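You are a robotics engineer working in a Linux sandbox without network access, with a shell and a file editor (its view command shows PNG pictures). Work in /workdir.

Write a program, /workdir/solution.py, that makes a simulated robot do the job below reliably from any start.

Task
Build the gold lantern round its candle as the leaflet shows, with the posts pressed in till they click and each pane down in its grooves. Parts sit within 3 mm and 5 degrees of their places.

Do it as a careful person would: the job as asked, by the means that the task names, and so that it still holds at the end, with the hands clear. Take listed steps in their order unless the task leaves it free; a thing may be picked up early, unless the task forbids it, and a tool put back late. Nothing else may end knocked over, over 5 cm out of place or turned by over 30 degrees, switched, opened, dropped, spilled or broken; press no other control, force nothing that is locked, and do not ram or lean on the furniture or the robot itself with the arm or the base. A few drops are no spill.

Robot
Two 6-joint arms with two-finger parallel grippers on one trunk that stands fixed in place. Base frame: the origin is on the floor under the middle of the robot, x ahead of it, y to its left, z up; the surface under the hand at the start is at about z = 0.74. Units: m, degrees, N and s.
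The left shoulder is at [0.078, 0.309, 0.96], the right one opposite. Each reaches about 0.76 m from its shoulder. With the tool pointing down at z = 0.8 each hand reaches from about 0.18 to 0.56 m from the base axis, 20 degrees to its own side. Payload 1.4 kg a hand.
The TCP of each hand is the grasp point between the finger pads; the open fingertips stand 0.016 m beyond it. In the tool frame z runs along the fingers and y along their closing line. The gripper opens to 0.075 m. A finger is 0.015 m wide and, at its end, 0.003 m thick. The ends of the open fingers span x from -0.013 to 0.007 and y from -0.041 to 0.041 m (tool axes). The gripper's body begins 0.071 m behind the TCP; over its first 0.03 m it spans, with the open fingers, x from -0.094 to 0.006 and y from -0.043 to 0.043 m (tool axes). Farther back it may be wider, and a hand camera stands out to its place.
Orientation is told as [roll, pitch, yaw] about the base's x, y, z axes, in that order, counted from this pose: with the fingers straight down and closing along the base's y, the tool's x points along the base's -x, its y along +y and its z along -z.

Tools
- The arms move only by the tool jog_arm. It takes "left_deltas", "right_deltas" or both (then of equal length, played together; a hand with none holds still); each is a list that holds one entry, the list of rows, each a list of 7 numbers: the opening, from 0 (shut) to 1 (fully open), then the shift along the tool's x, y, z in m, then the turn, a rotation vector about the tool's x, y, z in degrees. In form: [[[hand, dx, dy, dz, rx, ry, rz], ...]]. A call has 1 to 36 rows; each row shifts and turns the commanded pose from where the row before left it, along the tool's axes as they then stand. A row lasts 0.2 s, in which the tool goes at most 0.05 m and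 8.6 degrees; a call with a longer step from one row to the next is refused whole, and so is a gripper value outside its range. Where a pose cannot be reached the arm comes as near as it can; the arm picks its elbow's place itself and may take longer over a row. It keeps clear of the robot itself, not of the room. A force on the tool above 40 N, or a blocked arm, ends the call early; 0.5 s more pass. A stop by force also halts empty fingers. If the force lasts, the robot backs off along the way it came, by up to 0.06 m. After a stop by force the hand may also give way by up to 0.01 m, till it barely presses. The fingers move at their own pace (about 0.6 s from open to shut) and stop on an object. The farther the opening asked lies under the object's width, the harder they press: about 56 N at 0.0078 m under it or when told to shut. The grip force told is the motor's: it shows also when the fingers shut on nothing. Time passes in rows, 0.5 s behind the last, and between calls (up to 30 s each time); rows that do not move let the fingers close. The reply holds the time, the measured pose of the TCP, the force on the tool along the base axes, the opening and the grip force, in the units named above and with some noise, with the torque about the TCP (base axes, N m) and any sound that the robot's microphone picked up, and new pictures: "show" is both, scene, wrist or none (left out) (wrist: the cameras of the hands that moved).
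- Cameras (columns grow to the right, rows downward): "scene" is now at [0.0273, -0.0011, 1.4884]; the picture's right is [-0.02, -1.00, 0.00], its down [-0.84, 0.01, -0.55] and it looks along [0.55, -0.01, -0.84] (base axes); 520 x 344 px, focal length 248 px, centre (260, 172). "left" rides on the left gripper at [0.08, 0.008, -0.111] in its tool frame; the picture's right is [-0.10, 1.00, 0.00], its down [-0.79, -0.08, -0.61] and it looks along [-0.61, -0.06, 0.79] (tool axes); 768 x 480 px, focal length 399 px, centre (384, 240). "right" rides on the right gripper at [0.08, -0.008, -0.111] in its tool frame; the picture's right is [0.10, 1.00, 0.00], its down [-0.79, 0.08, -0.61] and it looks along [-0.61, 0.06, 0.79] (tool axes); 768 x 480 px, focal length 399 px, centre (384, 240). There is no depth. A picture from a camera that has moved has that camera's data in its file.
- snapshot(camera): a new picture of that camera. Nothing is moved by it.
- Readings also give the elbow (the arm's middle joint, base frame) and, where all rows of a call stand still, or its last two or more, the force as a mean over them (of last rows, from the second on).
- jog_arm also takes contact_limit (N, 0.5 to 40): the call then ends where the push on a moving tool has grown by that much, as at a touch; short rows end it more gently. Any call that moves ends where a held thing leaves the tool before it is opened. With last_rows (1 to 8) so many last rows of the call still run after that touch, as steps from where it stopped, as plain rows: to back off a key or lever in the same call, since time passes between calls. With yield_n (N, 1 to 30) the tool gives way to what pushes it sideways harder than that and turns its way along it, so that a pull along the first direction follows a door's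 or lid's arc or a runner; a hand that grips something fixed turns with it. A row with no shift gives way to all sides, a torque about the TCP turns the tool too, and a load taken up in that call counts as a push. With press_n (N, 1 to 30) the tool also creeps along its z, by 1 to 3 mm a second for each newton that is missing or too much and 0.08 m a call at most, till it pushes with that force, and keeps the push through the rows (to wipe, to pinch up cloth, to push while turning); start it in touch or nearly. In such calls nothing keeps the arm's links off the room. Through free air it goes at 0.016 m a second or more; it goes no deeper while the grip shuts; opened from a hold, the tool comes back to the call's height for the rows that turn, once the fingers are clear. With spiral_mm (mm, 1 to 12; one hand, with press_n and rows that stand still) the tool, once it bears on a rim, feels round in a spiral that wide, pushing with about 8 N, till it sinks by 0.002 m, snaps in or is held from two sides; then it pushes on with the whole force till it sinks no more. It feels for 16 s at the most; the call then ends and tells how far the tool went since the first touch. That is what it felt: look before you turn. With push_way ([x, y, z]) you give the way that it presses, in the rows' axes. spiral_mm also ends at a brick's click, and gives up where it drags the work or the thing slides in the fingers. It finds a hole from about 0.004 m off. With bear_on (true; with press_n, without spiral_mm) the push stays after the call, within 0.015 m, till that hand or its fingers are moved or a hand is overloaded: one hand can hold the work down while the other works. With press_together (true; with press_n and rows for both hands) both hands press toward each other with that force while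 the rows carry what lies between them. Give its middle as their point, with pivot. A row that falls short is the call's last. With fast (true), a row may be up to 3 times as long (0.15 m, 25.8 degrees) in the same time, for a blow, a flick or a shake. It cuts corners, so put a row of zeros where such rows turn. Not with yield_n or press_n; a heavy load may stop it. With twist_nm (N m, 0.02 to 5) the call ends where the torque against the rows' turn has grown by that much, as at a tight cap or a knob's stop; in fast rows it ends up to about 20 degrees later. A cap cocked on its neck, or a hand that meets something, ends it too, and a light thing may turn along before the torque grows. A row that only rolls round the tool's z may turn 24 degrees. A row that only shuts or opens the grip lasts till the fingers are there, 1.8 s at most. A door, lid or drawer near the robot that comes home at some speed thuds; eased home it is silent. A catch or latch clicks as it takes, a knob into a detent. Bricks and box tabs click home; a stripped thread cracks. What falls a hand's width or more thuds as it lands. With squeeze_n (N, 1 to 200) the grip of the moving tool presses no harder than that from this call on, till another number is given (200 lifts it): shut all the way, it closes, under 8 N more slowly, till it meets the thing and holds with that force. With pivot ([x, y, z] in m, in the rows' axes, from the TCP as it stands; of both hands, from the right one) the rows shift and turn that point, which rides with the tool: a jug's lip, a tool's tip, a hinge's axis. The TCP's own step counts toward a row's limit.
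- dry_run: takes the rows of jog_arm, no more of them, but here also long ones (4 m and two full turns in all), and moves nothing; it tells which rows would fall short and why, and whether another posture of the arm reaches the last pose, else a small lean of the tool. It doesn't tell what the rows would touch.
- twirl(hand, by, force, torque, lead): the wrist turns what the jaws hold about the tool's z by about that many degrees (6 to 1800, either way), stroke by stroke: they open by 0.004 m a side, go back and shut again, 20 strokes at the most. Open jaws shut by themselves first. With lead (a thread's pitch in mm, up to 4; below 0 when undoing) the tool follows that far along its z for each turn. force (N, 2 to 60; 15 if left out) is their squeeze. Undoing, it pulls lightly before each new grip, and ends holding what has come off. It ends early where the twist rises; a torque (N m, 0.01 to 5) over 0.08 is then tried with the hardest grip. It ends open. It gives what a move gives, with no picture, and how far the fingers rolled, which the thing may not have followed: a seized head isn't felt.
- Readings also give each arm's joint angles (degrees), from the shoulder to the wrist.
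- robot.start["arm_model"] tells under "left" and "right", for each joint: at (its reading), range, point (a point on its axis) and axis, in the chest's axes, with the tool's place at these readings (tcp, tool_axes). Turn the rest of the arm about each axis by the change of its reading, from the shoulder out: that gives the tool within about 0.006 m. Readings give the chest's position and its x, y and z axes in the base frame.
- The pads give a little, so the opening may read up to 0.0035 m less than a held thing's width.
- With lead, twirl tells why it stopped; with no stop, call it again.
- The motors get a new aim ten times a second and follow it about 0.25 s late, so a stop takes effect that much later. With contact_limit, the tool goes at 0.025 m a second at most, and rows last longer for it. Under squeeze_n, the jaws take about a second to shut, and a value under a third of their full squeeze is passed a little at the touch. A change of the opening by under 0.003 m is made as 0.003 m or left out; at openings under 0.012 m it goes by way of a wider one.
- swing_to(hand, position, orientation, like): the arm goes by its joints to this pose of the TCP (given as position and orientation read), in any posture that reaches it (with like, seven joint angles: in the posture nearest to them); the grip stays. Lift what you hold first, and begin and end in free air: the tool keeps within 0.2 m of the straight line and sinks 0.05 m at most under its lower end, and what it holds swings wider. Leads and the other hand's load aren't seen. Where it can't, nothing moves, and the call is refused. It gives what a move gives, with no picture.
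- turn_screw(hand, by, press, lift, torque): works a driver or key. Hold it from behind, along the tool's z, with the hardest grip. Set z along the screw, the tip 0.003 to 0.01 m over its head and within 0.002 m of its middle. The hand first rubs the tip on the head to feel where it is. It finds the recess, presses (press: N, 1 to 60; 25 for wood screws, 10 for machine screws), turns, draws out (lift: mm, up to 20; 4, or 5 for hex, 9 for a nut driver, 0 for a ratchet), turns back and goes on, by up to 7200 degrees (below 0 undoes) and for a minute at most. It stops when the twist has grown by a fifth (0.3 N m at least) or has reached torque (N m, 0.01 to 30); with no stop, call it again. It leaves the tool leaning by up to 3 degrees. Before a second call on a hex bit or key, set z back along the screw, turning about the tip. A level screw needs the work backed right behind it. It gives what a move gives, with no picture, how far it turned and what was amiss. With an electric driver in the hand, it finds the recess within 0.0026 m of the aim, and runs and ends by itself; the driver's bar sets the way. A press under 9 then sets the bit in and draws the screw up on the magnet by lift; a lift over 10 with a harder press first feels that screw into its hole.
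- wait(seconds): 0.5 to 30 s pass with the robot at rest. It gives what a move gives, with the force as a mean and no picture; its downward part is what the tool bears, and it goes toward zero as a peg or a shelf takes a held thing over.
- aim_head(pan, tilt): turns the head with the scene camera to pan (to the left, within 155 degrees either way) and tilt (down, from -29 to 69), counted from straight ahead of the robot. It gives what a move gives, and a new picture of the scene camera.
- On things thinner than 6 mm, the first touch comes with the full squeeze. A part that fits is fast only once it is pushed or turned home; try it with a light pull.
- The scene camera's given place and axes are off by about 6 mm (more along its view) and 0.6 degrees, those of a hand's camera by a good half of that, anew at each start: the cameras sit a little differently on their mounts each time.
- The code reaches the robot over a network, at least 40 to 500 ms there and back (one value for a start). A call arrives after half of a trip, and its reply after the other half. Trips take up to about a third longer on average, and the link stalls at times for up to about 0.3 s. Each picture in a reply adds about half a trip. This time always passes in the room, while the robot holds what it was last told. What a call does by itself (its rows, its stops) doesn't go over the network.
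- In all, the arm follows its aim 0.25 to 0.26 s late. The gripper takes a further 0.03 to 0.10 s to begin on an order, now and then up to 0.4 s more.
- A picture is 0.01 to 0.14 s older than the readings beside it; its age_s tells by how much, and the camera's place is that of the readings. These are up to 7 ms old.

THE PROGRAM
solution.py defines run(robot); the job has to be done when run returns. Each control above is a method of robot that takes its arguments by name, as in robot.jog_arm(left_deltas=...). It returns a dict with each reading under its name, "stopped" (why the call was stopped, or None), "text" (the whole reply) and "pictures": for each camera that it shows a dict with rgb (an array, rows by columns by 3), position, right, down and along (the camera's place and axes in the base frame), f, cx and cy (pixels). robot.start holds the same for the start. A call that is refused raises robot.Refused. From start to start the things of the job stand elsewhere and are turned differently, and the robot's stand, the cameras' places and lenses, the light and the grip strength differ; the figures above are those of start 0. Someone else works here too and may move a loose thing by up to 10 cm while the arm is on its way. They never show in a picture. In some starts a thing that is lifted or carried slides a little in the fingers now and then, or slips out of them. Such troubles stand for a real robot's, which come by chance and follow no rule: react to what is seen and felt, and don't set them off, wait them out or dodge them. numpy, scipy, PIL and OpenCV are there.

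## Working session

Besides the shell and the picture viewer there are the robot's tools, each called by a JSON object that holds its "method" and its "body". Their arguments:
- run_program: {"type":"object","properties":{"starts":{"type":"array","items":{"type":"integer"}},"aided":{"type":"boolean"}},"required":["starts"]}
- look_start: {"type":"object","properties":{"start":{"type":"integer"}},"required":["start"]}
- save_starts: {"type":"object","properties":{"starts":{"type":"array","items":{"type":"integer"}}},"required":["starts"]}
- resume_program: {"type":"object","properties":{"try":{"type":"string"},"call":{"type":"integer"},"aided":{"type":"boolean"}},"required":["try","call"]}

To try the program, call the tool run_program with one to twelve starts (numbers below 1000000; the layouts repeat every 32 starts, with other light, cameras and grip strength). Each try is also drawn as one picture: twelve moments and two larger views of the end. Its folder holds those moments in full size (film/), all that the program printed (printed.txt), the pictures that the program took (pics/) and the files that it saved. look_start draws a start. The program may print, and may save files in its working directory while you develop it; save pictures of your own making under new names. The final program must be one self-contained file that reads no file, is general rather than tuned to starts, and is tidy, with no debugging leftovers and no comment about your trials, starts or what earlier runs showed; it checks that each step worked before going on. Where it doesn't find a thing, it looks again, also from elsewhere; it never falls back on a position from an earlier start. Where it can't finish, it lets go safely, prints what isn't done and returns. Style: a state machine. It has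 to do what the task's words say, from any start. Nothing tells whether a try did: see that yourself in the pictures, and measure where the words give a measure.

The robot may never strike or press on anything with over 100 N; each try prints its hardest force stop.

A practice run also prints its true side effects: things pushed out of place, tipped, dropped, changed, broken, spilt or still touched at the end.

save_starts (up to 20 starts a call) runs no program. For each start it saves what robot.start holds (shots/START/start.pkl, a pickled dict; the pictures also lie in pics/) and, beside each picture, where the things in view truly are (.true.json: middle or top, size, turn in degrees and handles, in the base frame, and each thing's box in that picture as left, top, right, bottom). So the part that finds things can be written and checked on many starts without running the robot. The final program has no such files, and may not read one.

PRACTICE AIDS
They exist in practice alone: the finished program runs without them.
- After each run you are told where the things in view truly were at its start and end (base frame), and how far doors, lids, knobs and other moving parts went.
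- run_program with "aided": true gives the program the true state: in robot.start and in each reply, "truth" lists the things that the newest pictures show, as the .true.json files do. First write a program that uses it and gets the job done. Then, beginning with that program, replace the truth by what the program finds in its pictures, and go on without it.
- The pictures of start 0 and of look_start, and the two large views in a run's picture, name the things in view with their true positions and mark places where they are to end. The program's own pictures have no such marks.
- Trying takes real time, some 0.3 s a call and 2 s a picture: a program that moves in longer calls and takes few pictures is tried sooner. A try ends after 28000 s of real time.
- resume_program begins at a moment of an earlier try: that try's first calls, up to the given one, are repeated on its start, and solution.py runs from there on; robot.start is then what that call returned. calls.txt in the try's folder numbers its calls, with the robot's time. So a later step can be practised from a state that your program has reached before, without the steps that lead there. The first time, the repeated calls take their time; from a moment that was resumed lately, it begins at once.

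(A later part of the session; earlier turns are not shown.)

```bash
cd /workdir; cat src/28_belief.py src/48_bench.py src/56_skills.py
```

```text
# --------------------------------------------------------------------------
# What is believed about the places of cameras, hands and things
# --------------------------------------------------------------------------
def doubt(across, up, tilt, yaw):
    """Standard deviations, in mm and degrees, of a nudge."""
    return np.array([across, across, up, tilt, tilt, yaw], float)


class Belief:
    """All estimated values, with their joint covariance."""

    def __init__(self):
        self.x, self.covariance = np.zeros(0), np.zeros((0, 0))

    def add(self, sigma):
        slots = slice(len(self.x), len(self.x) + len(sigma))
        self.x = np.pad(self.x, (0, len(sigma)))
        self.covariance = np.pad(self.covariance, (0, len(sigma)))
        self.loosen(slots, sigma)
        return slots

    def loosen(self, slots, sigma, keep=1.0):
        """Keep a part of what is known of some values, and add doubt."""
        self.x[slots] *= keep
        self.covariance[slots] *= keep
        self.covariance[:, slots] *= keep
        self.covariance[slots, slots] += np.diag(np.square(sigma))

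    def expect_small(self, slope, sigma):
        """Take it that slope @ x is zero, give or take sigma."""
        cross = self.covariance @ slope.T
        self.covariance -= cross @ np.linalg.solve(slope @ cross + sigma ** 2 * np.eye(len(slope)), cross.T)

    def save(self):
        return self.x.copy(), self.covariance.copy()

    def restore(self, saved):
        self.x, self.covariance = saved[0].copy(), saved[1].copy()


class Room:
    """The frame in which all poses are finally given."""

    def pose(self):
        return np.eye(4)

    def slope(self):
        return 0.0

    def loosen(self, sigma):
        pass


ROOM = Room()


class Node:
    """Something whose pose, relative to a parent, is estimated."""

    def __init__(self, belief, sigma, local=np.eye(4)):
        self.belief, self.slots = belief, belief.add(sigma)
        self.parent, self.local, self.pivot = ROOM, local, np.eye(4)

    def relative(self, x):
        return self.local @ self.pivot @ nudge(x) @ inv(self.pivot)

    def pose(self):
        return self.parent.pose() @ self.relative(self.belief.x[self.slots])

    def point(self):
        return self.pose()[:3, 3]

    def slope(self):
        """The twist (m, radians, about the room's origin) for a unit change of each value."""
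        x = self.belief.x[self.slots]
        above, slope = self.parent.pose(), np.zeros((6, len(self.belief.x))) + self.parent.slope()
        back = inv(above @ self.relative(x))
        for k, step in enumerate(np.eye(len(x)) * 1e-4):
            D = (above @ self.relative(x + step) @ back - np.eye(4)) * 1e4
            slope[:, self.slots.start + k] = [*D[:3, 3], D[2, 1], D[0, 2], D[1, 0]]
        return slope

    def loosen(self, sigma):
        self.belief.loosen(self.slots, sigma)


class Thing(Node):
    def __init__(self, belief, kind, shape=None):
        super().__init__(belief, np.zeros(6))
        self.kind, self.shape = kind, shape or SHAPES[kind]
        self.known, self.sigma, self.misses = False, np.zeros(6), 0

    def put(self, parent, local, sigma, pivot=np.eye(4)):
        """Begin anew from this pose. The doubt applies in the frame pivot, given in the thing's."""
        self.parent, self.local, self.sigma, self.pivot, self.known = parent, local, sigma, pivot, True
        self.belief.loosen(self.slots, sigma, keep=0.0)

    def lose(self):
        """Give it up for lost, keeping only its last pose."""
        self.put(ROOM, self.pose(), np.zeros(6))
        self.known, self.misses = False, 2

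    def placed(self):
        return self.known and (not isinstance(self.parent, Thing) or self.parent.placed())


# --------------------------------------------------------------------------
# The bench: all things, and keeping track of them
# --------------------------------------------------------------------------
POST_HOLES = [shift(x, 0, 0.02) for x in (-0.09, -0.03, 0.03, 0.09)]
PANE_SLOTS = [shift(0, y, 0.006) for y in (-0.075, -0.025, 0.025, 0.075)]
SLIDING, SWIVELLING = np.array([1, 0, 1, 0, 0.6, 0]), np.array([0.5, 0, 0.5, 0.6, 0.6, 0.6])
SLACK = {"post": SLIDING, "pane": SLIDING, "candle": SLIDING, "roof": SWIVELLING, "base": SWIVELLING}
ALONG_SLOT = np.eye(6)[0]
PERIODS = {"base": 90, "roof": 90, "candle": 1, "post block": 180, "pane block": 180}


class Bench:
    def __init__(self, robot):
        self.robot, self.belief = robot, Belief()
        self.random, self.troubles = np.random.default_rng(1), 0
        self.left, self.right = self.arms = [Arm(robot, self.belief, side) for side in SIDES]
        self.head = Node(self.belief, [3.5, 3.5, 7, 0.5, 0.5, 0.5])
        self.edge, self.first_clue = None, None
        self.fixtures = {"platform": PLATFORM, "wall": shift(y=NEAREST_WALL) @ WALL_FACE}
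        kinds = ["base", "roof", "post block", "pane block", "candle"] + ["post"] * 4 + ["pane"] * 4
        self.things = [Thing(self.belief, kind) for kind in kinds]
        self.base, self.roof, self.post_block, self.pane_block, self.candle = self.things[:5]
        self.posts, self.panes = self.things[5:9], self.things[9:]
        for post, hole in zip(self.posts, POST_HOLES):
            post.put(self.post_block, hole, doubt(0.3, 0.2, 0.4, 0.8))
        for pane, slot in zip(self.panes, PANE_SLOTS):
            pane.put(self.pane_block, slot, [0.7, 0.4, 0.2, 0.6, 0.2, 0.4])

    def other(self, arm):
        return self.right if arm is self.left else self.left

    def whim(self, shape=None):
        """Random extra costs, so that what has led to trouble is not simply done again."""
        return self.random.uniform(0, 0.2 * min(self.troubles, 4), shape)

    def placed(self):
        return [thing for thing in self.things if thing.placed()]

    def family(self, head):
        """A thing or an arm's load, with all that rides on it."""
        members = [head] if isinstance(head, Thing) else []
        for thing in self.things:
            if thing.parent is head and thing.known:
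                members += self.family(thing)
        return members

    def support(self, head, seen, missing):
        """How many more of a family showed than failed to."""
        return sum((thing in seen) - (thing in missing) for thing in self.family(head))

    def load(self, arm):
        return [moved_balls(inv(arm.pose()) @ thing.pose(), BALLS[thing.kind]) for thing in self.family(arm)]

    def obstacles(self, arm, without=(), other_arm=True):
        """What an arm has to keep clear of."""
        things = self.clutter([*without, *self.family(arm)]).things
        return Obstacles(things, self.other(arm).balls() if other_arm else (), side=arm.side)

    def litter(self, arm):
        """What else an empty hand should keep clear of while a thing is lost, as a list."""
        if self.placed() == self.things or self.family(arm):
            return []
        return [Litter(self.base.point(), 0.1 * any(post.parent is self.base for post in self.posts))]

    def clutter(self, without):
        """All but some things, as obstacles to what stands on the table."""
        things = [(thing.kind, thing.pose()) for thing in self.placed() if thing not in without]
        return Obstacles(things + list(self.fixtures.items()), table=False)

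    def on_table(self, rows):
        """Whether sets of balls lie wholly behind the table's near edge."""
        return (rows[..., 0] - rows[..., 3]).min(-1) > self.edge + 0.005

    def screens(self):
        screens = [(PLATFORM_SHAPE, PLATFORM, 0.005)]
        for arm in self.arms:
            frames = arm.frames(arm.joints())[0]
            screens.append((gripper_shape(arm.side, arm.opening)[0], frames[6], 0.001))
            screens += [(shape, frames[link], 0.0) for link, shape in LIMB_SHAPES.items()]
        return screens

    def scene_view(self, pan=0):
        self.robot.aim_head(pan=pan, tilt=52)
        picture = self.robot.snapshot(camera="scene")["pictures"]["scene"]
        self.head.local = camera_pose(picture)
        return View(picture, self.head, noise=2.0)

    def fit(self, views, things=None):
        return fit_edges(self.belief, views, self.placed() if things is None else things, self.screens)

    def judge(self, views):
        """Fit the belief to views. Gives the things that are seen where they are
        believed to be, and those that should show but do not."""
        def least(thing):
            return 0.42 if thing.parent in self.arms else 0.55

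        def poor(fit, share=least):
            return [thing for thing in fit.met if fit.count(thing) >= 25 and fit.share(thing) < share(thing)]

        saved, things = self.belief.save(), self.placed()
        fit = self.fit(views)
        suspects, missing, astray = poor(fit, lambda thing: 0.55), [], fit.share() < 0.55
        for _ in range(2 if suspects else 0):
            self.belief.restore(saved)
            for thing in suspects:
                thing.loosen(self.stray(thing) * (thing not in missing))
            for arm in self.arms:
                looking = any(view.camera is arm.camera for view in views)
                self.belief.loosen(arm.play, PLAY * 4 * (astray and looking or any(t.parent is arm for t in suspects)))
            fit = self.fit(views, [thing for thing in things if thing not in missing])
            missing += poor(fit)
            if not poor(fit):
                break
        if fit.share() < 0.5:
            self.belief.restore(saved)
            return [], missing
        return [thing for thing in fit.met if fit.count(thing) >= 20 and fit.share(thing) >= least(thing)], missing

    @staticmethod
    def stray(thing):
        """How far a thing may have got from its place and still be fitted."""
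        if thing.parent is ROOM:
            return np.maximum(thing.sigma, doubt(7, 0, 0, 5))
        return SLACK[thing.kind] * 7 if isinstance(thing.parent, Arm) else Bench.stray_in(thing.parent)

    @staticmethod
    def stray_in(holder):
        return ALONG_SLOT * 8 + 0.7 if holder.kind == "pane block" else doubt(1, 3, 1.5, 1.5)

    def follow_slide(self, thing, views):
        """If a held thing shows poorly, try whether it has slid or swivelled far
        in the fingers. A slide downward is likelier than the rest."""
        def trial(length, angle):
            self.belief.x[thing.slots] += [*down * length, 0, angle, 0]
            thing.loosen(SLIDING * 4 * bool(length or angle))
            fit = fit_edges(self.belief, views, [thing], lambda: screens)
            change, count = (self.belief.x - saved[0])[thing.slots], fit.count(thing)
            self.belief.restore(saved)
            odd = (0.005 * abs(change[4]) + 0.01 * max(0, -change[:3] @ down)) / len(views) ** 2
            return (fit.share() * count + 8) / (count + 20) - odd, change

        saved, down = self.belief.save(), -(thing.pose() @ thing.pivot)[2, :3] * SLIDING[:3]
        screens = self.screens() + [(other.shape, other.pose(), 0.0) for other in self.placed() if other is not thing]
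        unmoved = trial(0, 0)[0]
        if unmoved < 0.72:
            results = [trial(length, angle) for length in range(-8, 25, 8) for angle in range(-24, 25, 12)]
            merit, change = max(results, key=lambda result: result[0])
            if merit > max(unmoved + 0.08, 0.55):
                self.belief.x[thing.slots] += change
                thing.loosen(SLIDING * 2)

    def look(self, *arms):
        views = [arm.view() for arm in arms]
        for thing in self.things:
            if thing.parent in arms and SLACK[thing.kind] is SLIDING:
                self.follow_slide(thing, views)
        return self.judge(views)

    def route(self, arm, goal):
        """Commands that take the tool to a true pose, clear of everything; None if there are none."""
        q, obstacles = arm.joints_for(goal), self.obstacles(arm)
        opening = arm.opening if self.family(arm) else max(arm.opening, arm.asked_opening)
        tries = (0.025, 0.0), (0.014, 0.0), (0.014, 0.02), (0.007, 0.0), (0.007, 0.01)
        for litter, (margin, wary) in itertools.product([self.litter(arm)] + [[]] * len(self.litter(arm)), tries):
            obstacles.balls = self.other(arm).balls() + [0, 0, 0, wary]
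            legs = find_route(arm, q[0], [obstacles] + litter, opening, self.load(arm), margin, self.random)
            if legs and arm.allowed(paced(arm, legs)):
                return paced(arm, legs)
        return None

    def travel(self, arm, *goals):
        """Go to the first of these poses that there is a way to, and tell which."""
        if arm.adrift:
            arm.anchor()
        for number, goal in enumerate(goals):
            aims = joint_room(arm.joints_for(goal)[0]) > (-5 if goal is goals[-1] else 3) and self.route(arm, goal)
            if aims:
                arm.lead = np.eye(4)
                arm.send(aims)
                if arm.halted or distance(arm.pose(), goal) > 0.03:
                    arm.adrift = True
                    raise Trouble(f"the {arm.side} arm did not get there: {arm.halted or 'it came to rest elsewhere'}")
                return number
        arm.unreached += goals[-1:]
        raise NoWay(f"the {arm.side} arm has no free way")

    def park(self, arm):
        """Take a hand aside; with a load, back to where it lifted that, and higher by what that has slid."""
        y = min(0.4 * SIDES[arm.side], (self.fixtures["wall"] @ inv(WALL_FACE))[1, 3] - 0.12)
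        goal = tool_pose((0.27, y, 1.03), 150 * (y - arm_foot(arm.side)[1]), 20)
        for thing in self.family(arm)[:1]:
            goal = shift(z=np.abs(self.belief.x[thing.slots]) @ SLIDING / 1000) @ arm.lifted
        if distance(arm.pose(), goal) > 0.03:
            self.travel(arm, goal)

    def pattern(self, thing):
        riders = [rider for rider in self.family(thing)[1:] if rider.kind in ("post", "pane")]
        own = 0.5 if riders else 1.0
        groups = [(colour, weight * own, points) for colour, weight, points in colour_pattern(thing.kind)]
        for rider in riders:
            colour, weight, points = colour_pattern(rider.kind)[0]
            groups.append((colour, weight * 0.5 / len(riders), carry(rider.local, points / 1000) * 1000))
        return groups

    def try_poses(self, thing, views, guesses, needed):
        """Fit a thing to views from each guess (score, parent, pose, doubt, pivot). Keeps the
        best if its score and the share of its edges that show add up to what is needed."""
        before, trials = (dict(vars(thing)), self.belief.save()), []
        for score, *guess in guesses:
            thing.put(*guess)
            fit, family = self.fit(views), self.family(thing)
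            shown = fit.share(*family) * min(1, sum(map(fit.count, family)) / 15 / len(views))
            trials.append((score + shown, (dict(vars(thing)), self.belief.save())))
            self.belief.restore(before[1])
        merit, (attributes, state) = max([(needed, before)] + trials, key=lambda trial: trial[0])
        vars(thing).update(attributes)
        self.belief.restore(state)
        return merit > needed

    def search(self, thing, view):
        """Look all over the table for a thing that stands upright. Tells whether it was found."""
        family, guesses, period = self.family(thing), [], PERIODS[thing.kind]
        yaws = yaw_of(thing.pose()) + np.arange(-period / 2, period / 2, 6)
        for score, x, y, yaw in colour_search(view, self.pattern(thing), yaws, 6):
            T = standing(x, y, yaw, TABLE)
            if score > 0.45 and self.clutter(family).gaps(moved_balls(T, BALLS[thing.kind])) > -0.012:
                guesses.append((score, ROOM, T, doubt(6, 0.1, 0.05, 4)))
        return self.try_poses(thing, [view], guesses, 1.45)


# --------------------------------------------------------------------------
# Taking things and setting them in
# --------------------------------------------------------------------------
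def see(bench, wanted, *arms):
    """Look with these hands, and insist that each wanted thing, or what rides on it, shows where it should."""
    for _ in range(2):
        seen, missing = bench.look(*arms)
        lost = [thing for thing in wanted if bench.support(thing, seen, missing) < 1]
        if not lost:
            break
    for thing in {*wanted, *seen, *missing}:
        thing.misses = thing.misses + 1 if thing in lost + missing and thing not in seen else 0
    if lost:
        raise Trouble(f"the {lost[0].kind} is not seen where it should be")


def approach(bench, arm, thing, hold, handling):
    """Bring the tool to a little behind hold, which is given in the thing's frame, and look."""
    arm.asked_opening = handling.opening
    bench.park(bench.other(arm))
    for _ in range(3):
        bench.travel(arm, thing.pose() @ hold @ shift(z=-handling.back))
        see(bench, [thing], arm)
        if distance(arm.pose(), thing.pose() @ hold @ shift(z=-handling.back)) < 0.015:
            return


def close_on(arm, thing):
    arm.grip(0.0)
    if not arm.holds(arm.handling.width):
        raise Trouble(f"the fingers missed the {thing.kind}")


def grip(bench, arm, thing, hold):
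    def short_of(length):
        return thing.pose() @ hold @ shift(z=-length)

    arm.handling = handling_of(thing)
    approach(bench, arm, thing, hold, arm.handling)
    arm.settle(short_of(arm.handling.back - 0.015), 0.003)
    arm.steer(short_of(0.006))
    see(bench, [thing], arm)
    arm.settle(short_of(0), 0.0014)
    close_on(arm, thing)


def take(bench, arm, thing, hold):
    grip(bench, arm, thing, hold)
    lift(bench, arm, thing, hold)


def lift(bench, arm, thing, hold):
    """Lift a thing that is gripped. The fingers have centred it and turned it square to them.
    If it slides in them, lift on; if it slides far, leave it in its recess to be gripped anew."""
    hold = hold @ nudge(offset(inv(thing.pose() @ hold) @ arm.pose()) * [1, 0, 1, 0, 1, 0])
    holder, length, level = thing.parent, lift_of(thing), thing.point()[2]
    arm.source = holder, inv(holder.pose()) @ thing.pose()
    arm.lifted = shift(z=length) @ arm.pose()
    holder.loosen(JOSTLED)
    thing.put(arm, inv(hold), SLACK[thing.kind] * 2 + [0, 0.2, 0, 0.3, 0, 0.5], hold @ PAD)
    arm.weight, arm.lead = sum(WEIGHTS[part.kind] for part in bench.family(arm)), np.eye(4)
    while arm.lifted[2, 3] - arm.point()[2] > 0.035:
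        arm.steer(blend(arm.pose(), arm.lifted, 0.025 / (arm.lifted[2, 3] - arm.point()[2])))
    arm.settle(arm.lifted, 0.0025)
    see(bench, [thing], arm)
    slid = (level + length - thing.point()[2]) * (SLACK[thing.kind] is SLIDING)
    if slid > 0.016 and getattr(holder, "kind", None) in DEPTHS:
        arm.move(shift(z=slid - length - 0.008) @ arm.pose(), 0.006)
        thing.put(*arm.source, bench.stray_in(holder) / 2)
        arm.weight = 0.0
        raise Trouble(f"the {thing.kind} slid in the fingers as it was lifted")
    if slid > 0.005:
        arm.settle(shift(z=min(slid, 0.025)) @ arm.lifted, 0.0025)


def drag_block(bench, arm, handle, way):
    """Slide a block over the table by one of the parts that stand in it. A pane may slip along its slot."""
    block = handle.parent
    grip(bench, arm, handle, best_drag(bench, arm, handle, way)[1])
    start, first = arm.pose(), block.local
    try:
        for part in np.linspace(0, 1, int(norm(way) / 0.015) + 2)[1:]:
            arm.steer(pose(t=way * part) @ start)
        arm.settle(pose(t=way) @ start, 0.003)
    finally:
        block.local = shift(*(arm.point() - start[:3, 3])[:2]) @ first
        slip = ALONG_SLOT * abs(way @ first[:3, 0]) * 300 * (handle.kind == "pane")
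        block.loosen(doubt(3, 0, 0, 3) + slip)
        handle.loosen(slip)
    arm.relax()
    arm.grip(arm.handling.opening)
    arm.steer(arm.pose() @ shift(z=-arm.handling.back), 0.012)
    see(bench, [block], arm)


def back_off(bench, arm):
    """Get a hand out of a tight place: upward with a load, else backward."""
    load = bench.load(arm)
    lengths = np.arange(0, 0.16 if load else 0.07, 0.01)
    tools = np.array([shift(z=k) @ arm.pose() if load else arm.pose() @ shift(z=-k) for k in lengths])
    q = arm.joints_for(tools)
    rows, layers = arm_balls(arm.frames(q), arm.opening, load), [bench.obstacles(arm, other_arm=False)]
    gaps = sum(np.minimum(layer.gaps(rows), 0.02) for layer in layers + bench.litter(arm))
    best = np.where(np.minimum.accumulate(joint_room(q)) > -2, gaps, -1).argmax()
    for tool in tools[1:best + 1][::-2][::-1]:
        arm.steer(tool)


class Carry:
    """A thing in a hand, bound for a pose on another thing or in the room.
    place is an upright frame there, and rest is how the thing is to sit in it."""

    def __init__(self, bench, thing, onto, goal):
        self.bench, self.thing, self.onto = bench, thing, onto
        self.arm, self.eyes, self.handling = thing.parent, [thing.parent], thing.parent.handling
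        turn, self.cost = best_turn(bench, self.arm, thing, onto.pose() @ goal, self.handling)
        self.place = standing(*goal[:2, 3], yaw_of(goal), goal[2, 3])
        self.rest, self.landmarks = inv(self.place) @ goal @ turn, []

    def tool(self, away):
        """The tool's pose when the thing is this far away from its place."""
        return self.onto.pose() @ self.place @ away @ self.rest @ inv(self.thing.pose()) @ self.arm.pose()

    def away(self):
        return inv(self.onto.pose() @ self.place) @ self.thing.pose() @ inv(self.rest)

    def height(self):
        return self.away()[2, 3]

    def look(self, slid=0.0):
        """Look, allowing for a slide in the fingers by some mm."""
        self.thing.loosen(SLACK[self.thing.kind] * slid)
        see(self.bench, [self.thing] + self.landmarks, *self.eyes)

    def arrive(self):
        self.bench.park(self.bench.other(self.arm))
        for _ in range(3):
            self.bench.travel(self.arm, *[self.tool(shift(z=self.handling.rise + extra)) for extra in (0.014, 0)])
            self.look(5)
            if norm(self.away()[:2, 3]) < 0.015:
                return
        raise Trouble(f"the {self.thing.kind} does not get over its place")

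    def watch(self, points, across):
        """If it can get there, bring the other hand to where it sees some points at the place, across a direction."""
        other, points = self.bench.other(self.arm), carry(self.onto.pose() @ self.place, points)
        tools = np.array([self.tool(shift(z=self.height() * part)) for part in (0.8, 1, 0.4, 0)])
        swaying = [shift(*way) @ tool for tool in tools for way in lattice((-0.008, 0.008), (-0.008, 0.008), [-0.003])]
        goals = best_views(self.bench, other, points.mean(0), points, across, (tools, self.bench.load(self.arm)))
        other.asked_opening = FULL_OPENING
        with contextlib.suppress(NoWay):
            while goals:
                goals = goals[self.bench.travel(other, *goals) + 1:]
                if self.arm.allowed(self.arm.aims_for(self.arm.joints_for(np.array(swaying)))):
                    self.eyes, self.landmarks = [self.arm, other], [self.onto]
                    return self.look(5)
        self.bench.park(other)

    def tries(self, failure):
        """Count off tries. After each that failed, stop pushing and trust less what was seen."""
        for count in range(4):
            yield shift(*self.bench.random.normal(size=2) * 0.0003 * count)
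            self.arm.relax()
            self.thing.loosen(SLACK[self.thing.kind] * 4 + 0.15)
            self.onto.loosen(JOSTLED * 2)
            for arm in self.eyes:
                self.bench.belief.loosen(arm.play, PLAY * 2)
        raise Trouble(failure)

    def steer(self, *aways):
        for away in aways:
            self.arm.steer(self.tool(away))

    def settle(self, away, tolerance):
        """Tells whether the thing got there without being held back."""
        self.arm.settle(self.tool(away), tolerance, inv(self.arm.pose()) @ self.thing.pose())
        return miss(self.away(), away) < 0.003

    def touched(self):
        """Look again after a touch, which may have moved things a little."""
        self.onto.loosen(JOSTLED)
        self.bench.belief.loosen(self.arm.play, PLAY * 0.7)
        self.look(0.8)

    def let_go(self, topples_to=None):
        away = self.away()
        if topples_to is not None:
            self.thing.put(ROOM, topples_to, doubt(8, 0.1, 0.05, 5))
        elif self.onto is ROOM:
            level = standing(*away[:2, 3], yaw_of(away), 0)
            self.thing.put(ROOM, self.place @ level @ self.rest, doubt(2.5, 0.1, 0.05, 1.5), inv(self.rest))
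        else:
            self.thing.put(self.onto, self.place @ self.rest, doubt(0.7, 2, 0.7, 0.7))
        self.onto.loosen(JOSTLED)
        self.arm.weight = 0.0
        self.arm.relax()
        self.arm.grip(self.handling.opening)
        self.arm.steer(self.arm.pose() @ shift(z=-self.handling.back), 0.012)
        self.look()

    def seated(self):
        x, y, z, *turn = offset(self.away())
        return norm([x, y, z]) < 2.6 and norm(turn[:2]) < 3


def lower_base(job):
    bench, arm, over = job.bench, job.arm, shift(z=job.handling.rise)
    path = np.array([blend(arm.pose(), job.tool(over), part) for part in np.linspace(0, 1, 25)])
    q, obstacles = arm.joints_for(path), bench.obstacles(arm)
    obstacles.floor = 0.0
    gaps = obstacles.gaps(arm_balls(arm.frames(q), arm.opening, bench.load(arm)))
    if joint_room(q).min() > 0 and gaps.min() > min(0.008, gaps[0] - 0.001):
        for tool in path[6::6]:
            arm.steer(tool, 0.012)
            if not arm.holds(job.handling.width):
                raise Trouble("the fingers have lost the base")
    else:
        job.arrive()
    job.look(3)
    job.steer(shift(z=0.004), np.eye(4), shift(z=-0.003))


def lower(job, depth):
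    """Set a thing down into a recess of this depth. On the table the fingertips may touch first."""
    job.landmarks = [job.onto] * (job.onto is not ROOM)
    job.arrive()
    for aside in job.tries(f"the {job.thing.kind} does not go down into its place"):
        job.steer(shift(z=depth + 0.007))
        job.look()
        job.settle(aside @ shift(z=depth + 0.003), 0.0012)
        job.steer(*[aside @ shift(z=z) for z in np.linspace(depth - 0.003, -0.001, int(depth / 0.004) + 1)])
        job.touched()
        if job.height() < (0.009 if job.onto is ROOM else 0.003):
            return


def insert_post(job):
    """Tells whether it clicked. Held from the side, it is only stood in its socket."""
    arm, clicks = job.arm, job.arm.clicks
    job.arrive()
    job.watch(lattice((-0.011, 0.011), (-0.011, 0.011), (0.002, 0.015, 0.04)),
              heading(bearing(job.thing.point() - arm.camera.point())))
    for aside in job.tries("the post does not find its socket"):
        job.steer(shift(z=0.021))
        job.look()
        job.steer(shift(z=0.018), aside @ shift(z=0.016))
        job.settle(aside @ shift(z=0.0145), 0.0009)
        job.steer(*[aside @ shift(z=z) for z in (0.0125, 0.01, 0.007, 0.003)])
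        if job.height() < 0.009 or arm.clicks > clicks:
            break
    job.steer(shift(z=0.001))
    if not job.handling.push:
        return arm.clicks > clicks
    q = arm.joints()
    for aims in (arm.aims_for(q, -Z * force) for force in range(8, 50, 4)):
        if arm.clicks > clicks or arm.halted:
            break
        if len(job.eyes) > 1 and not arm.allowed(aims):
            job.bench.park(job.eyes.pop())
        arm.send(aims, 0.01)
    arm.send(arm.aims_for(q), 0.015)
    if arm.clicks == clicks:
        raise Trouble("the post did not click")
    return True


def slide_pane(job):
    """One corner goes into its groove first, and its post guides the other corner in."""
    def cocked(x, z, tilt=3.6):
        return pose(rot(Y * tilt), (x / 1000, 0, POST_HEIGHT + z / 1000))

    job.arrive()
    job.watch(lattice((-0.043, -0.035, 0.035, 0.043), [0], (0.11, 0.123, 0.135)),
              (job.onto.pose() @ job.place)[:3, 0])
    for aside in job.tries("the pane does not find its grooves"):
        job.steer(cocked(-1, 11))
        job.look()
        job.steer(cocked(-1, 7))
        if job.settle(aside @ cocked(-1.2, 4.5), 0.0009):
            job.steer(*[aside @ cocked(*way) for way in ((-1.2, 2), (-1, -0.5), (1.4, -1), (1.8, -1.3), (1.4, -3.5),
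                                                         (1.2, -6.5, 3), (1.2, -9, 2))])
        job.touched()
        if job.height() < POST_HEIGHT - 0.005:
            break
    for z in (0.105, 0.09, 0.07, 0.05, 0.03, 0.012, 0.003, -0.002):
        job.steer(shift(z=z))
        if job.height() > z + 0.015:
            raise Trouble("the pane is held back on its way down")
    job.touched()


def lower_roof(job):
    job.arrive()
    job.watch(lattice((-0.06, 0.06), (-0.06, 0.06), (-0.1, -0.05, -0.01, 0.02)),
              heading(bearing(job.thing.point() - job.arm.camera.point())))
    for aside in job.tries("the roof does not go down over the posts"):
        job.steer(shift(z=0.018))
        job.look()
        job.steer(shift(z=0.014))
        job.settle(aside @ shift(z=0.0105), 0.0009)
        job.steer(*[aside @ shift(z=z) for z in (0.007, 0.003, -0.001)])
        job.touched()
        if job.height() < 0.0028:
            return
```

```bash
cd /workdir; cat src/57_flat.py src/58_hunt.py
```

```text
# --------------------------------------------------------------------------
# What lies where the fingers cannot get round it is pressed on and slid away. A flat
# pane is too wide for them: it is slid to a stop and tipped up against that.
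# --------------------------------------------------------------------------
PANE_LENGTH, TIPS, GRIP_SLOPE, ARC = 0.117, shift(0.001, 0, 0.0155), 62, range(0, 79, 6)
FACES = {kind: shift(0, -half, middle) @ pose(rot(X * 90))
         for kind, half, middle in (("pane", 0.002, PANE_LENGTH / 2), ("post", 0.009, 0.055), ("candle", 0.02, 0.031))}
BEFORE_STOP = shift(0, PANE_LENGTH / 2 + 0.01, 0.004)


def pressing(opening, spots, yaws, tilts):
    """Fingertips on a face, at some spots (mm) of it."""
    return Handling([(norm(spot[:2]) * 12 + abs(tilt) / 60,
                      tool_pose(spot + Z * abs(tilt) / 12000, yaw, tilt) @ inv(TIPS))
                     for spot in lattice(*spots) / 1000 for yaw in yaws for tilt in tilts],
                    180, opening, opening, 0.03, 0.0, 0.0)


PRESSING = {"pane": pressing(0.06, ([0], (-25, 0, 25), [0]), range(0, 180, 20), (0, 25, 45)),
            "post": pressing(0.006, ([0], (-40, 0, 40), [0]), range(0, 180, 20), (-30, -15, 0, 25, 45)),
            "candle": pressing(0.028, ([0], (-12, 0, 12), [-6]), (75, 90, 105), (-30, -15, 0, 20, 40, 55))}
STOPS = {"base": [spin(90 * k) @ shift(x, 0.067) for k in range(4) for x in (-0.025, 0, 0.025)],
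         "pane block": [spin(180 * k) @ side for k in range(2) for side in
                        (shift(0, 0.095), *(spin(90) @ shift(x, 0.055) for x in (-0.04, 0, 0.04)))]}


def face_of(thing):
    """A frame in the middle of a lying thing's upper face, with y along its length."""
    return max(thing.pose() @ HANDLING[thing.kind].turns @ FACES[thing.kind], key=lambda face: face[2, 2])


def under(face, kind):
    return face @ inv(FACES[kind])


def propped(slope):
    """A pane with its foot at a stop. The stop faces along y."""
    return pose(rot(X * (slope - 90)), (0, 0.003, 0.002))


def tipping(hold):
    """Tool poses at a stop. The back of one finger pushes the pane's end and lifts it along an arc.
    Then it lets the pane fall onto the other finger, and the hand goes to the hold."""
    def pushing(slope, gap):
        tip = propped(slope) @ shift(0, 0.001, PANE_LENGTH + gap)
        hand = tool_pose((0, FALLEN["pane"].opening / 2 + 0.003, 0), 0 if hold[1, 1] > 0 else 180)
        return pose(rot(X * (2 - slope * 0.6)), tip[:3, 3]) @ hand @ inv(TIPS)

    arc = [pushing(slope, 0) for slope in ARC]
    return np.array([pushing(0, 0.022), *arc, pushing(ARC[-1], 0.009), propped(GRIP_SLOPE) @ hold])


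def best_slide(bench, pane, goal):
    """The cost of sliding a pane's face to a goal by way of at most one other pose, and the first leg.
    A pane turns with the fingers only while it slides."""
    def legs(starts, ends):
        steps = ends - starts
        steps[:, 2] = wrap(steps[:, 2], 180)
        x, y, yaw = (starts[..., None, :] + steps[:, None] * np.linspace(0, 1, 9)[:, None]).reshape(-1, 3).T
        faces = turns(2, yaw)
        faces[:, :3, 3] = np.c_[x, y, np.full(len(x), goal[2, 3])]
        gaps = bench.clutter([pane]).gaps(moved_balls(under(faces, "pane"), BALLS["pane"]))
        risks = np.clip(0.007 - gaps, 0, None) * 3000 + ramp(gaps, 0.03, 0) + (x < bench.edge + 0.035) * 30
        lengths = np.hypot(steps[:, 0], steps[:, 1])
        too_sharp = np.maximum(np.abs(steps[:, 2]) * 0.0016 - 0.005 - lengths, 0)
        return (lengths + 5 * too_sharp) * (3 + risks.reshape(-1, 9).mean(1)), faces[8::9]

    start, end = (np.r_[T[:2, 3], yaw_of(T)] for T in (face_of(pane), goal))
    ways = np.vstack([end, bench.random.uniform((0.24, -0.4, 0), (0.58, 0.25, 180), (150, 3)),
                      start + bench.random.normal(size=(250, 3)) * (0.05, 0.05, 25)])
    costs, stations = legs(start, ways)
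    costs += legs(ways, end)[0] + 0.1 * (np.arange(len(ways)) > 0)
    return costs.min(), stations[costs.argmin()]


def best_stop(bench, pane, goal):
    """Where to tip a pane up so that it can be taken to a goal: the cost, the thing that stops it,
    the stop's frame, the arm, its hold, and where to slide the pane first."""
    now, options = pane.local, [(np.inf,) + (None,) * 5]
    for holder in (bench.base, bench.pane_block):
        for stop in holder.pose() @ STOPS[holder.kind]:
            pane.local = stop @ propped(GRIP_SLOPE) @ inv(pane.pose()) @ now
            cost, arm, hold = best_grip(bench, pane, goal, bench.arms)
            pane.local, obstacles = now, bench.obstacles(arm, [pane], other_arm=False)
            q, obstacles.floor = arm.joints_for(stop @ tipping(hold)), 0.0
            gaps = obstacles.gaps(arm_balls(arm.frames(q), FALLEN["pane"].opening))
            cost += strain(min(joint_room(q).min() / 15, gaps.min() / 0.012, 1)) + 0.4 * (holder is not bench.base)
            rows = moved_balls(under(stop @ BEFORE_STOP, "pane"), BALLS["pane"])
            if cost < np.inf and bench.on_table(rows + [0.02, 0, 0, 0]) and bench.clutter([pane]).gaps(rows) > 0.005:
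                length, station = best_slide(bench, pane, stop @ BEFORE_STOP)
                options.append((cost / 2 + length, holder, stop, arm, hold, station))
    return min(options, key=lambda option: option[0])


def best_press(bench, thing, station):
    """How one hand can slide a thing farthest toward a station: (cost, arm, hold, faces on the way)."""
    handling, options = PRESSING[thing.kind], []
    faces = np.array([blend(face_of(thing), station, part) for part in np.linspace(0, 1, 7)])
    for arm in bench.arms:
        obstacles = bench.obstacles(arm, [thing], other_arm=False)
        obstacles.floor -= 0.012
        costs = strain(np.minimum.accumulate([ease(arm, handling, face, obstacles, 0) for face in faces]))[1:]
        costs += handling.costs[:, None] + bench.whim(costs.shape[1:]) - np.arange(6)[:, None, None] * 0.4
        last, hold, turn = np.unravel_index(costs.argmin(), costs.shape)
        options.append((costs.min(), arm, handling.turns[turn] @ handling.holds[hold], faces[:last + 2]))
    return min(options, key=lambda option: option[0])


def best_clearing(bench, thing):
    """A station near a lying thing where the fingers would get round it, with little rubbing on the way."""
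    face, others, kind, options = face_of(thing), bench.clutter([thing]), thing.kind, []
    flat = standing(*face[:2, 3], yaw_of(face), TABLE - 2 * FACES[kind][1, 3])
    for turn, length in itertools.product(range(0, 360, 15), (0.035, 0.06, 0.09, 0.13)):
        moves = np.array([pose(t=heading(yaw_of(face) + turn) * length * part) for part in np.linspace(0, 1, 8)])
        gaps, end = others.gaps(moved_balls(under(moves @ face, kind), BALLS[kind])), under(moves[-1] @ flat, kind)
        rows, rub = moved_balls(end, BALLS[kind]), max(min(0.004, gaps[0]) - gaps.min(), 0)
        if rub < 0.012 and others.gaps(rows) > 0.004 and bench.on_table(rows):
            quality = max(ease(arm, FALLEN[kind], end, bench.obstacles(arm, [thing], other_arm=False), 0.02).max()
                          for arm in bench.arms)
            cost = length * 8 + rub * 150 - quality * 2 - min(others.gaps(rows), 0.04) * 20
            options.append((cost, moves[-1] @ flat))
    if not options:
        raise Trouble(f"there is no room to slide the {kind} into")
    options = [(cost + best_press(bench, thing, station)[0], station)
               for cost, station in sorted(options, key=lambda option: option[0])[:6]]
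    return min(options, key=lambda option: option[0])[1]


def slide_flat(bench, thing, station):
    """Press on a thing with both fingertips and slide it toward a station, as far as one hand can."""
    handling = PRESSING[thing.kind]
    cost, arm, hold, faces = best_press(bench, thing, station)
    if cost == np.inf:
        raise Trouble(f"no hand can reach the {thing.kind} to slide it")
    overturn = np.clip(yaw_of(inv(faces[0]) @ faces[-1]) / 3, -8, 8)
    approach(bench, arm, thing, inv(thing.pose()) @ faces[0] @ hold, handling)
    arm.settle(face_of(thing) @ hold @ shift(z=-0.004), 0.002)
    arm.move(face_of(thing) @ hold @ shift(z=0.001), 0.003)
    try:
        for part, face in zip(np.linspace(0, 1, len(faces)), faces):
            goal = face @ spin(overturn * part) @ hold
            arm.steer(shift(z=arm.point()[2] - goal[2, 3]) @ goal, thrust=-6 * Z)
    finally:
        thing.put(ROOM, under(blend(faces[0], face, 0.9), thing.kind), doubt(7, 0.7, 0.7, 9), FACES[thing.kind])
    arm.relax()
    arm.steer(arm.pose() @ shift(z=-handling.back), 0.012)
    see(bench, [thing], arm)


def tip_up(bench, arm, pane, holder, stop, hold):
    """Push a pane square against a stop, raise it, grip it and lift it."""
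    tools, arm.handling = tipping(hold), FALLEN["pane"]
    x, y, _, _, _, yaw = offset(inv(stop) @ face_of(pane))
    foot = standing(x / 1000, y / 1000, wrap(yaw, 180), 0) @ shift(y=-PANE_LENGTH / 2 - 0.003)
    start, stop = stop @ foot @ tools[0], stop @ shift(foot[0, 3])
    thrusts = np.array([(stop @ propped(slope))[None, :3, 2] * -5.5 for slope in ARC])
    approach(bench, arm, pane, inv(pane.pose()) @ start, arm.handling)
    arm.settle(shift(z=0.002) @ start, 0.002)
    arm.move(np.array([start, stop @ tools[1]]), 0.006, thrusts[0] * [[[0]], [[1]]] - 1.5 * Z)
    pane.put(ROOM, stop @ propped(0), np.zeros(6))
    pane.lose()
    holder.loosen(doubt(3, 0, 0, 2))
    arm.move(stop @ tools[1:-2], 0.008, thrusts)
    arm.move(stop @ tools[-2], 0.004)
    arm.steer(stop @ tools[-1])
    close_on(arm, pane)
    pane.put(ROOM, stop @ propped(GRIP_SLOPE), doubt(5, 5, 5, 5))
    lift(bench, arm, pane, hold)
    slots = [place for place in free_places(bench, pane) if place[0] is bench.pane_block]
    arm.source = min(slots, key=lambda slot: norm(carry(slot[0].pose(), slot[1][:3, 3]) - arm_foot(arm.side)))


def raise_pane(bench, pane, goal):
    """Tip a pane up if it lies before a stop, else slide it toward one."""
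    cost, holder, stop, arm, hold, station = best_stop(bench, pane, goal)
    if cost == np.inf:
        raise Trouble("there is no stop to tip the pane up against")
    x, y, z, _, _, yaw = offset(inv(stop @ BEFORE_STOP) @ face_of(pane))
    if max(abs(x) / 14, abs(y) / 14, z / 4, abs(wrap(yaw, 180)) / 14) < 1:
        tip_up(bench, arm, pane, holder, stop, hold)
    else:
        slide_flat(bench, pane, station)


# --------------------------------------------------------------------------
# Hunting for a thing that is lost, and may have fallen
# --------------------------------------------------------------------------
# A thing's colour, the height of its middle, and points (mm) that fill its outline.
BODIES = {"candle": ("wax", 0.031, np.vstack([round_points(15, z, 8) for z in (4, 22, 40, 58)])),
          "post": ("gold", 0.0535, np.vstack([corners(5, 5, z) for z in range(-8, 120, 14)])),
          "pane": ("trellis", 0.0585, lattice(range(-39, 40, 13), [0], range(4, 117, 18))),
          "roof": ("gold", 0.012, np.vstack([border(57, 57, 8, 20), border(30, 30, 20, 30)])),
          "base": ("gold", 0.01, np.vstack([border(60, 60, 15, 20), border(30, 30, 20, 30)])),
          "post block": ("wood", 0.01, border(110, 23, 15, 18)),
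          "pane block": ("wood", 0.013, border(50, 90, 20, 18))}
ROUND_PANE = border(49, 65, 0, 18)[:, [0, 2, 1]] + [0, 0, 58.5]


class Clue:
    """What a picture tells of lost things: where their colours show without a known
    thing to account for them, and how far each pixel sees."""

    def __init__(self, bench, view):
        camera, maps = view.camera.pose(), colour_maps(view)
        self.view, self.eye, self.back, self.step = view, camera[:3, 3], inv(camera), view.size[0] // 190
        pixels = np.stack(np.meshgrid(*(np.arange(0, size, self.step) for size in view.size)), -1)
        far = carry(camera, view.rays(pixels.reshape(-1, 2)) * 2)

        def depth(shape, T, margin):
            parts = first_hit(shape.solids, carry(inv(T), self.eye), carry(inv(T), far), margin)
            return parts.reshape(pixels.shape[:2]) * 2

        depths = {thing: depth(thing.shape, thing.pose(), 0.003) for thing in bench.placed()}
        self.depth, self.maps = np.min([depth(*screen) for screen in bench.screens()] + list(depths.values()), 0), {}
        for kind, (colour, _, _) in BODIES.items():
            self.maps[kind] = sample(cv2.blur(maps[colour], (self.step, self.step)), pixels) * 1.6 - 0.6
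            for thing in depths:
                if thing.kind == kind or colour in ("gold", "wood"):
                    self.maps[kind][(depths[thing] < 2) & (self.maps[kind] > 0.1)] = 0.1

    def matches(self, kind, points):
        """From 1 down to -0.6, how well points show a kind's colour. What is hidden counts 0."""
        seen = carry(self.back, points)
        cells = np.rint(self.view.pixels(seen) / self.step).astype(int)
        within = np.clip(cells, 0, np.array(self.depth.shape[::-1]) - 1)
        cell, depth = (within[..., 1], within[..., 0]), seen[..., 2]
        return self.maps[kind][cell] * ((cells == within).all(-1) & (depth > 0.03) & (depth < self.depth[cell] + 0.01))


def backing(bench, kind, clues, poses):
    """How much the clues speak for each pose. The colour should show on the thing, but not all
    round it, and it should not have been there all along. A pane seen edge-on tells little."""
    def score(clue):
        sight = points.mean(1) - clue.eye
        facing = np.abs((sight * poses[:, :3, 1]).sum(1)) / np.linalg.norm(sight, axis=1)
        weight = np.interp(facing, (0.15, 0.35), (0.15, 1)) if kind == "pane" else 1.0
        return (clue.matches(kind, points).mean(1) - np.maximum(clue.matches(kind, halo), 0).mean(1)) * weight

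    body = BODIES[kind][2]
    points = moved_balls(poses, balls((body, 0)))[..., :3]
    halo = points.mean(1)[:, None] + round_points(np.linalg.norm(body - body.mean(0), axis=1).max() + 30, 0, 10) / 1000
    if kind == "pane":
        halo = moved_balls(poses, balls((ROUND_PANE, 0)))[..., :3]
    old = np.maximum(bench.first_clue.matches(kind, points), 0).mean(1) if bench.first_clue else 0.0
    return (np.mean([score(clue) for clue in clues], 0) - old) * np.sqrt(len(clues))


def likeliest_poses(bench, thing, clues, refuted):
    """Poses that the clues speak for, the best first. They touch something, keep away
    from refuted points, and rather lie flat and near where the thing was last."""
    middle, random, others = shift(z=BODIES[thing.kind][1]), bench.random, bench.clutter([thing])
    others.floor = TABLE
    upright = shift(z=-BOXES[thing.kind][0][2] / 1000)
    rests = np.array([upright] + UPSET.get(thing.kind, [])) @ middle

    def poses(values):
        """Values are x, y, the height over a flat rest, two leans, the yaw and the rest's number."""
        T = turns(2, values[:, 5]) @ rests[values[:, 6].astype(int)]
        T[:, :3, :3] = Rotation.from_rotvec(values[:, 3:6] * [1, 1, 0], degrees=True).as_matrix() @ T[:, :3, :3]
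        T[:, :3, 3] = values[:, :3] + (T[:, 2:3, 3] + TABLE) * Z
        return T @ inv(middle)

    def scores(values, fuss=1.0):
        T, lean = poses(values), np.hypot(values[:, 3], values[:, 4])
        rows = moved_balls(T, BALLS[thing.kind])
        unlikely = ramp(np.abs(others.gaps(rows)), 0.004, 0.03) + ramp(lean, 0, 8) * 0.08 + lean / 900
        unlikely += ramp(others.gaps(rows + [0, 0, 0.01, 0]), -0.006, -0.01) + np.abs(values[:, 2]) * 0.6
        unlikely += np.linalg.norm(values[:, :2] - thing.point()[:2], axis=1) / 2
        unlikely += (values[:, 0] < bench.edge) | (values[:, 0] > 0.72) | (np.abs(values[:, 1]) > 0.6)
        for point in refuted:
            unlikely += ramp(np.linalg.norm(values[:, :2] - point[:2], axis=1), 0.07, 0.03) * 0.6
        return backing(bench, thing.kind, clues, T) - unlikely * np.c_[fuss]

    values = random.uniform((bench.edge, -0.6, 0, 0, 0, -180, 0), (0.72, 0.6, 0, 0, 0, 180, len(rests)), (20000, 7))
    values[:, 6] //= 1
    values[:10000, :2] = thing.point()[:2] + random.normal(size=(10000, 2)) * 0.07
    values[:8000, 2:5] = random.uniform((0, -60, -60), (0.06, 60, 60), (8000, 3))
    values[:4000, :2] = bench.base.point()[:2] + random.normal(size=(4000, 2)) * 0.035
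    values[:4000, 2:5] *= np.c_[np.full(4000, 2.7), random.random((4000, 1)) * [1, 1]]
    merits, best = scores(values, [1, 0.3]), np.zeros((16, 7))
    for k in range(len(best)):
        best[k] = values[merits[k % 2].argmax()]
        merits[:, np.linalg.norm((values - best[k]) * [1, 1, 1, 0, 0, 0.0005, 1], axis=1) < 0.025] = -np.inf
    for size in np.geomspace(1, 0.08, 20):
        steps = random.normal(size=(len(best), 100, 7)) * size * [0.02, 0.02, 0.015, 15, 15, 30, 0]
        steps *= (random.random(steps.shape) < 0.6) * (np.arange(100) > 0)[:, None]
        merits = scores((best[:, None] + steps).reshape(-1, 7)).reshape(len(best), -1)
        best, merits = best + steps[np.arange(len(best)), merits.argmax(1)], merits.max(1)
    best = best[np.argsort(-merits)]
    flat = (np.hypot(best[:, 3], best[:, 4]) < 7) & (best[:, 2] < 0.008)
    best[flat, 2:5] = 0
    return poses(best), flat


def free_places(bench, thing):
    """The places made for a thing that no other one is in, as (parent, pose on it)."""
    places = {"candle": [(bench.base, [CANDLE_PLACE])], "roof": [(bench.base, [ROOF_PLACE])],
              "post": [(bench.base, SOCKETS), (bench.post_block, POST_HOLES)],
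              "pane": [(bench.base, GROOVES), (bench.pane_block, PANE_SLOTS)]}.get(thing.kind, [])
    return [(parent, place) for parent, spots in places for place in spots if parent.placed() and not any(
        other is not thing and norm(other.local[:3, 3] - place[:3, 3]) < 0.01 for other in bench.family(parent)[1:])]


def pose_guesses(bench, thing, clues, refuted):
    """What to try for a lost thing, as (parent, pose on it, doubt, pivot)."""
    middle, guesses, taken = Z * BODIES[thing.kind][1], [], []
    for T, flat in zip(*likeliest_poses(bench, thing, clues, refuted)):
        body = carry(T, BODIES[thing.kind][2] / 1000)
        if len(taken) == 6 or any(cdist(body, other).min(1).mean() < 0.004 for other in taken):
            continue
        taken.append(body)
        if thing.kind not in FALLEN:
            turn = wrap(yaw_of(T) - yaw_of(thing.pose()), PERIODS[thing.kind])
            T = T @ spin(yaw_of(thing.pose()) + turn - yaw_of(T))
        sigma = doubt(4, 0.7, 0.7, 4) if flat else doubt(4, 4, 5, 5)
        variants = sorted((T, T @ about(middle, pose(rot(Y * 180)))), key=lean_of)
        if thing is bench.roof:
            variants = [about(carry(T, middle), spin(turn)) @ T for turn in (0, -22, 22)]
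        elif thing.kind not in ("candle", "post") or lean_of(T) < 45:
            variants = variants[:1]
        guesses += [(ROOM, T, sigma, pose(T[:3, :3].T, middle)) for T in variants]
    for parent, place in free_places(bench, thing):
        if norm((parent.pose() @ place)[:2, 3] - thing.point()[:2]) < 0.04:
            guesses.append((parent, place, bench.stray_in(parent), np.eye(4)))
    return guesses


def look_over(bench, points, across):
    """Views of some points: from the head, from one free hand across a direction, and from the other crosswise."""
    arms = [arm for arm in bench.arms if not bench.family(arm)]
    for arm in sorted(arms, key=lambda arm: norm(points.mean(0) - arm_foot(arm.side))):
        arm.asked_opening = FULL_OPENING
        with contextlib.suppress(Trouble):
            bench.travel(arm, *best_views(bench, arm, points.mean(0), points, across))
            across = heading(bearing(points.mean(0) - arm.camera.point()))
    views = [bench.scene_view()] + [arm.view() for arm in arms]
    bench.judge(views)
    return views


def hunt(bench, thing):
    """Look for a lost thing all round with the head, then closely at the likeliest places."""
    clues, refuted = [Clue(bench, bench.scene_view(pan)) for pan in (25, -25)], []
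    for attempt in range(6):
        points = carry(likeliest_poses(bench, thing, clues, refuted)[0][0], BODIES[thing.kind][2] / 1000)
        across = heading(bench.random.uniform(0, 180)) if attempt else None
        views, guesses = look_over(bench, points + Z * 0.005, across), []
        clues += [Clue(bench, view) for view in views]
        for parent, local, sigma, pivot in pose_guesses(bench, thing, clues, refuted):
            T = parent.pose() @ local
            score = backing(bench, thing.kind, clues[1 - len(views):], T[None])[0]
            if norm(carry(T, Z * BODIES[thing.kind][1]) - points.mean(0)) < 0.1:
                guesses.append((min(score, 0.3) + 0.15 * (parent is not ROOM), parent, local, sigma, pivot))
        if bench.try_poses(thing, views, guesses, 0.95):
            thing.misses = 0
            return
        refuted += [points.mean(0)] * (attempt % 2)
    raise Trouble(f"the {thing.kind} is not found")
```

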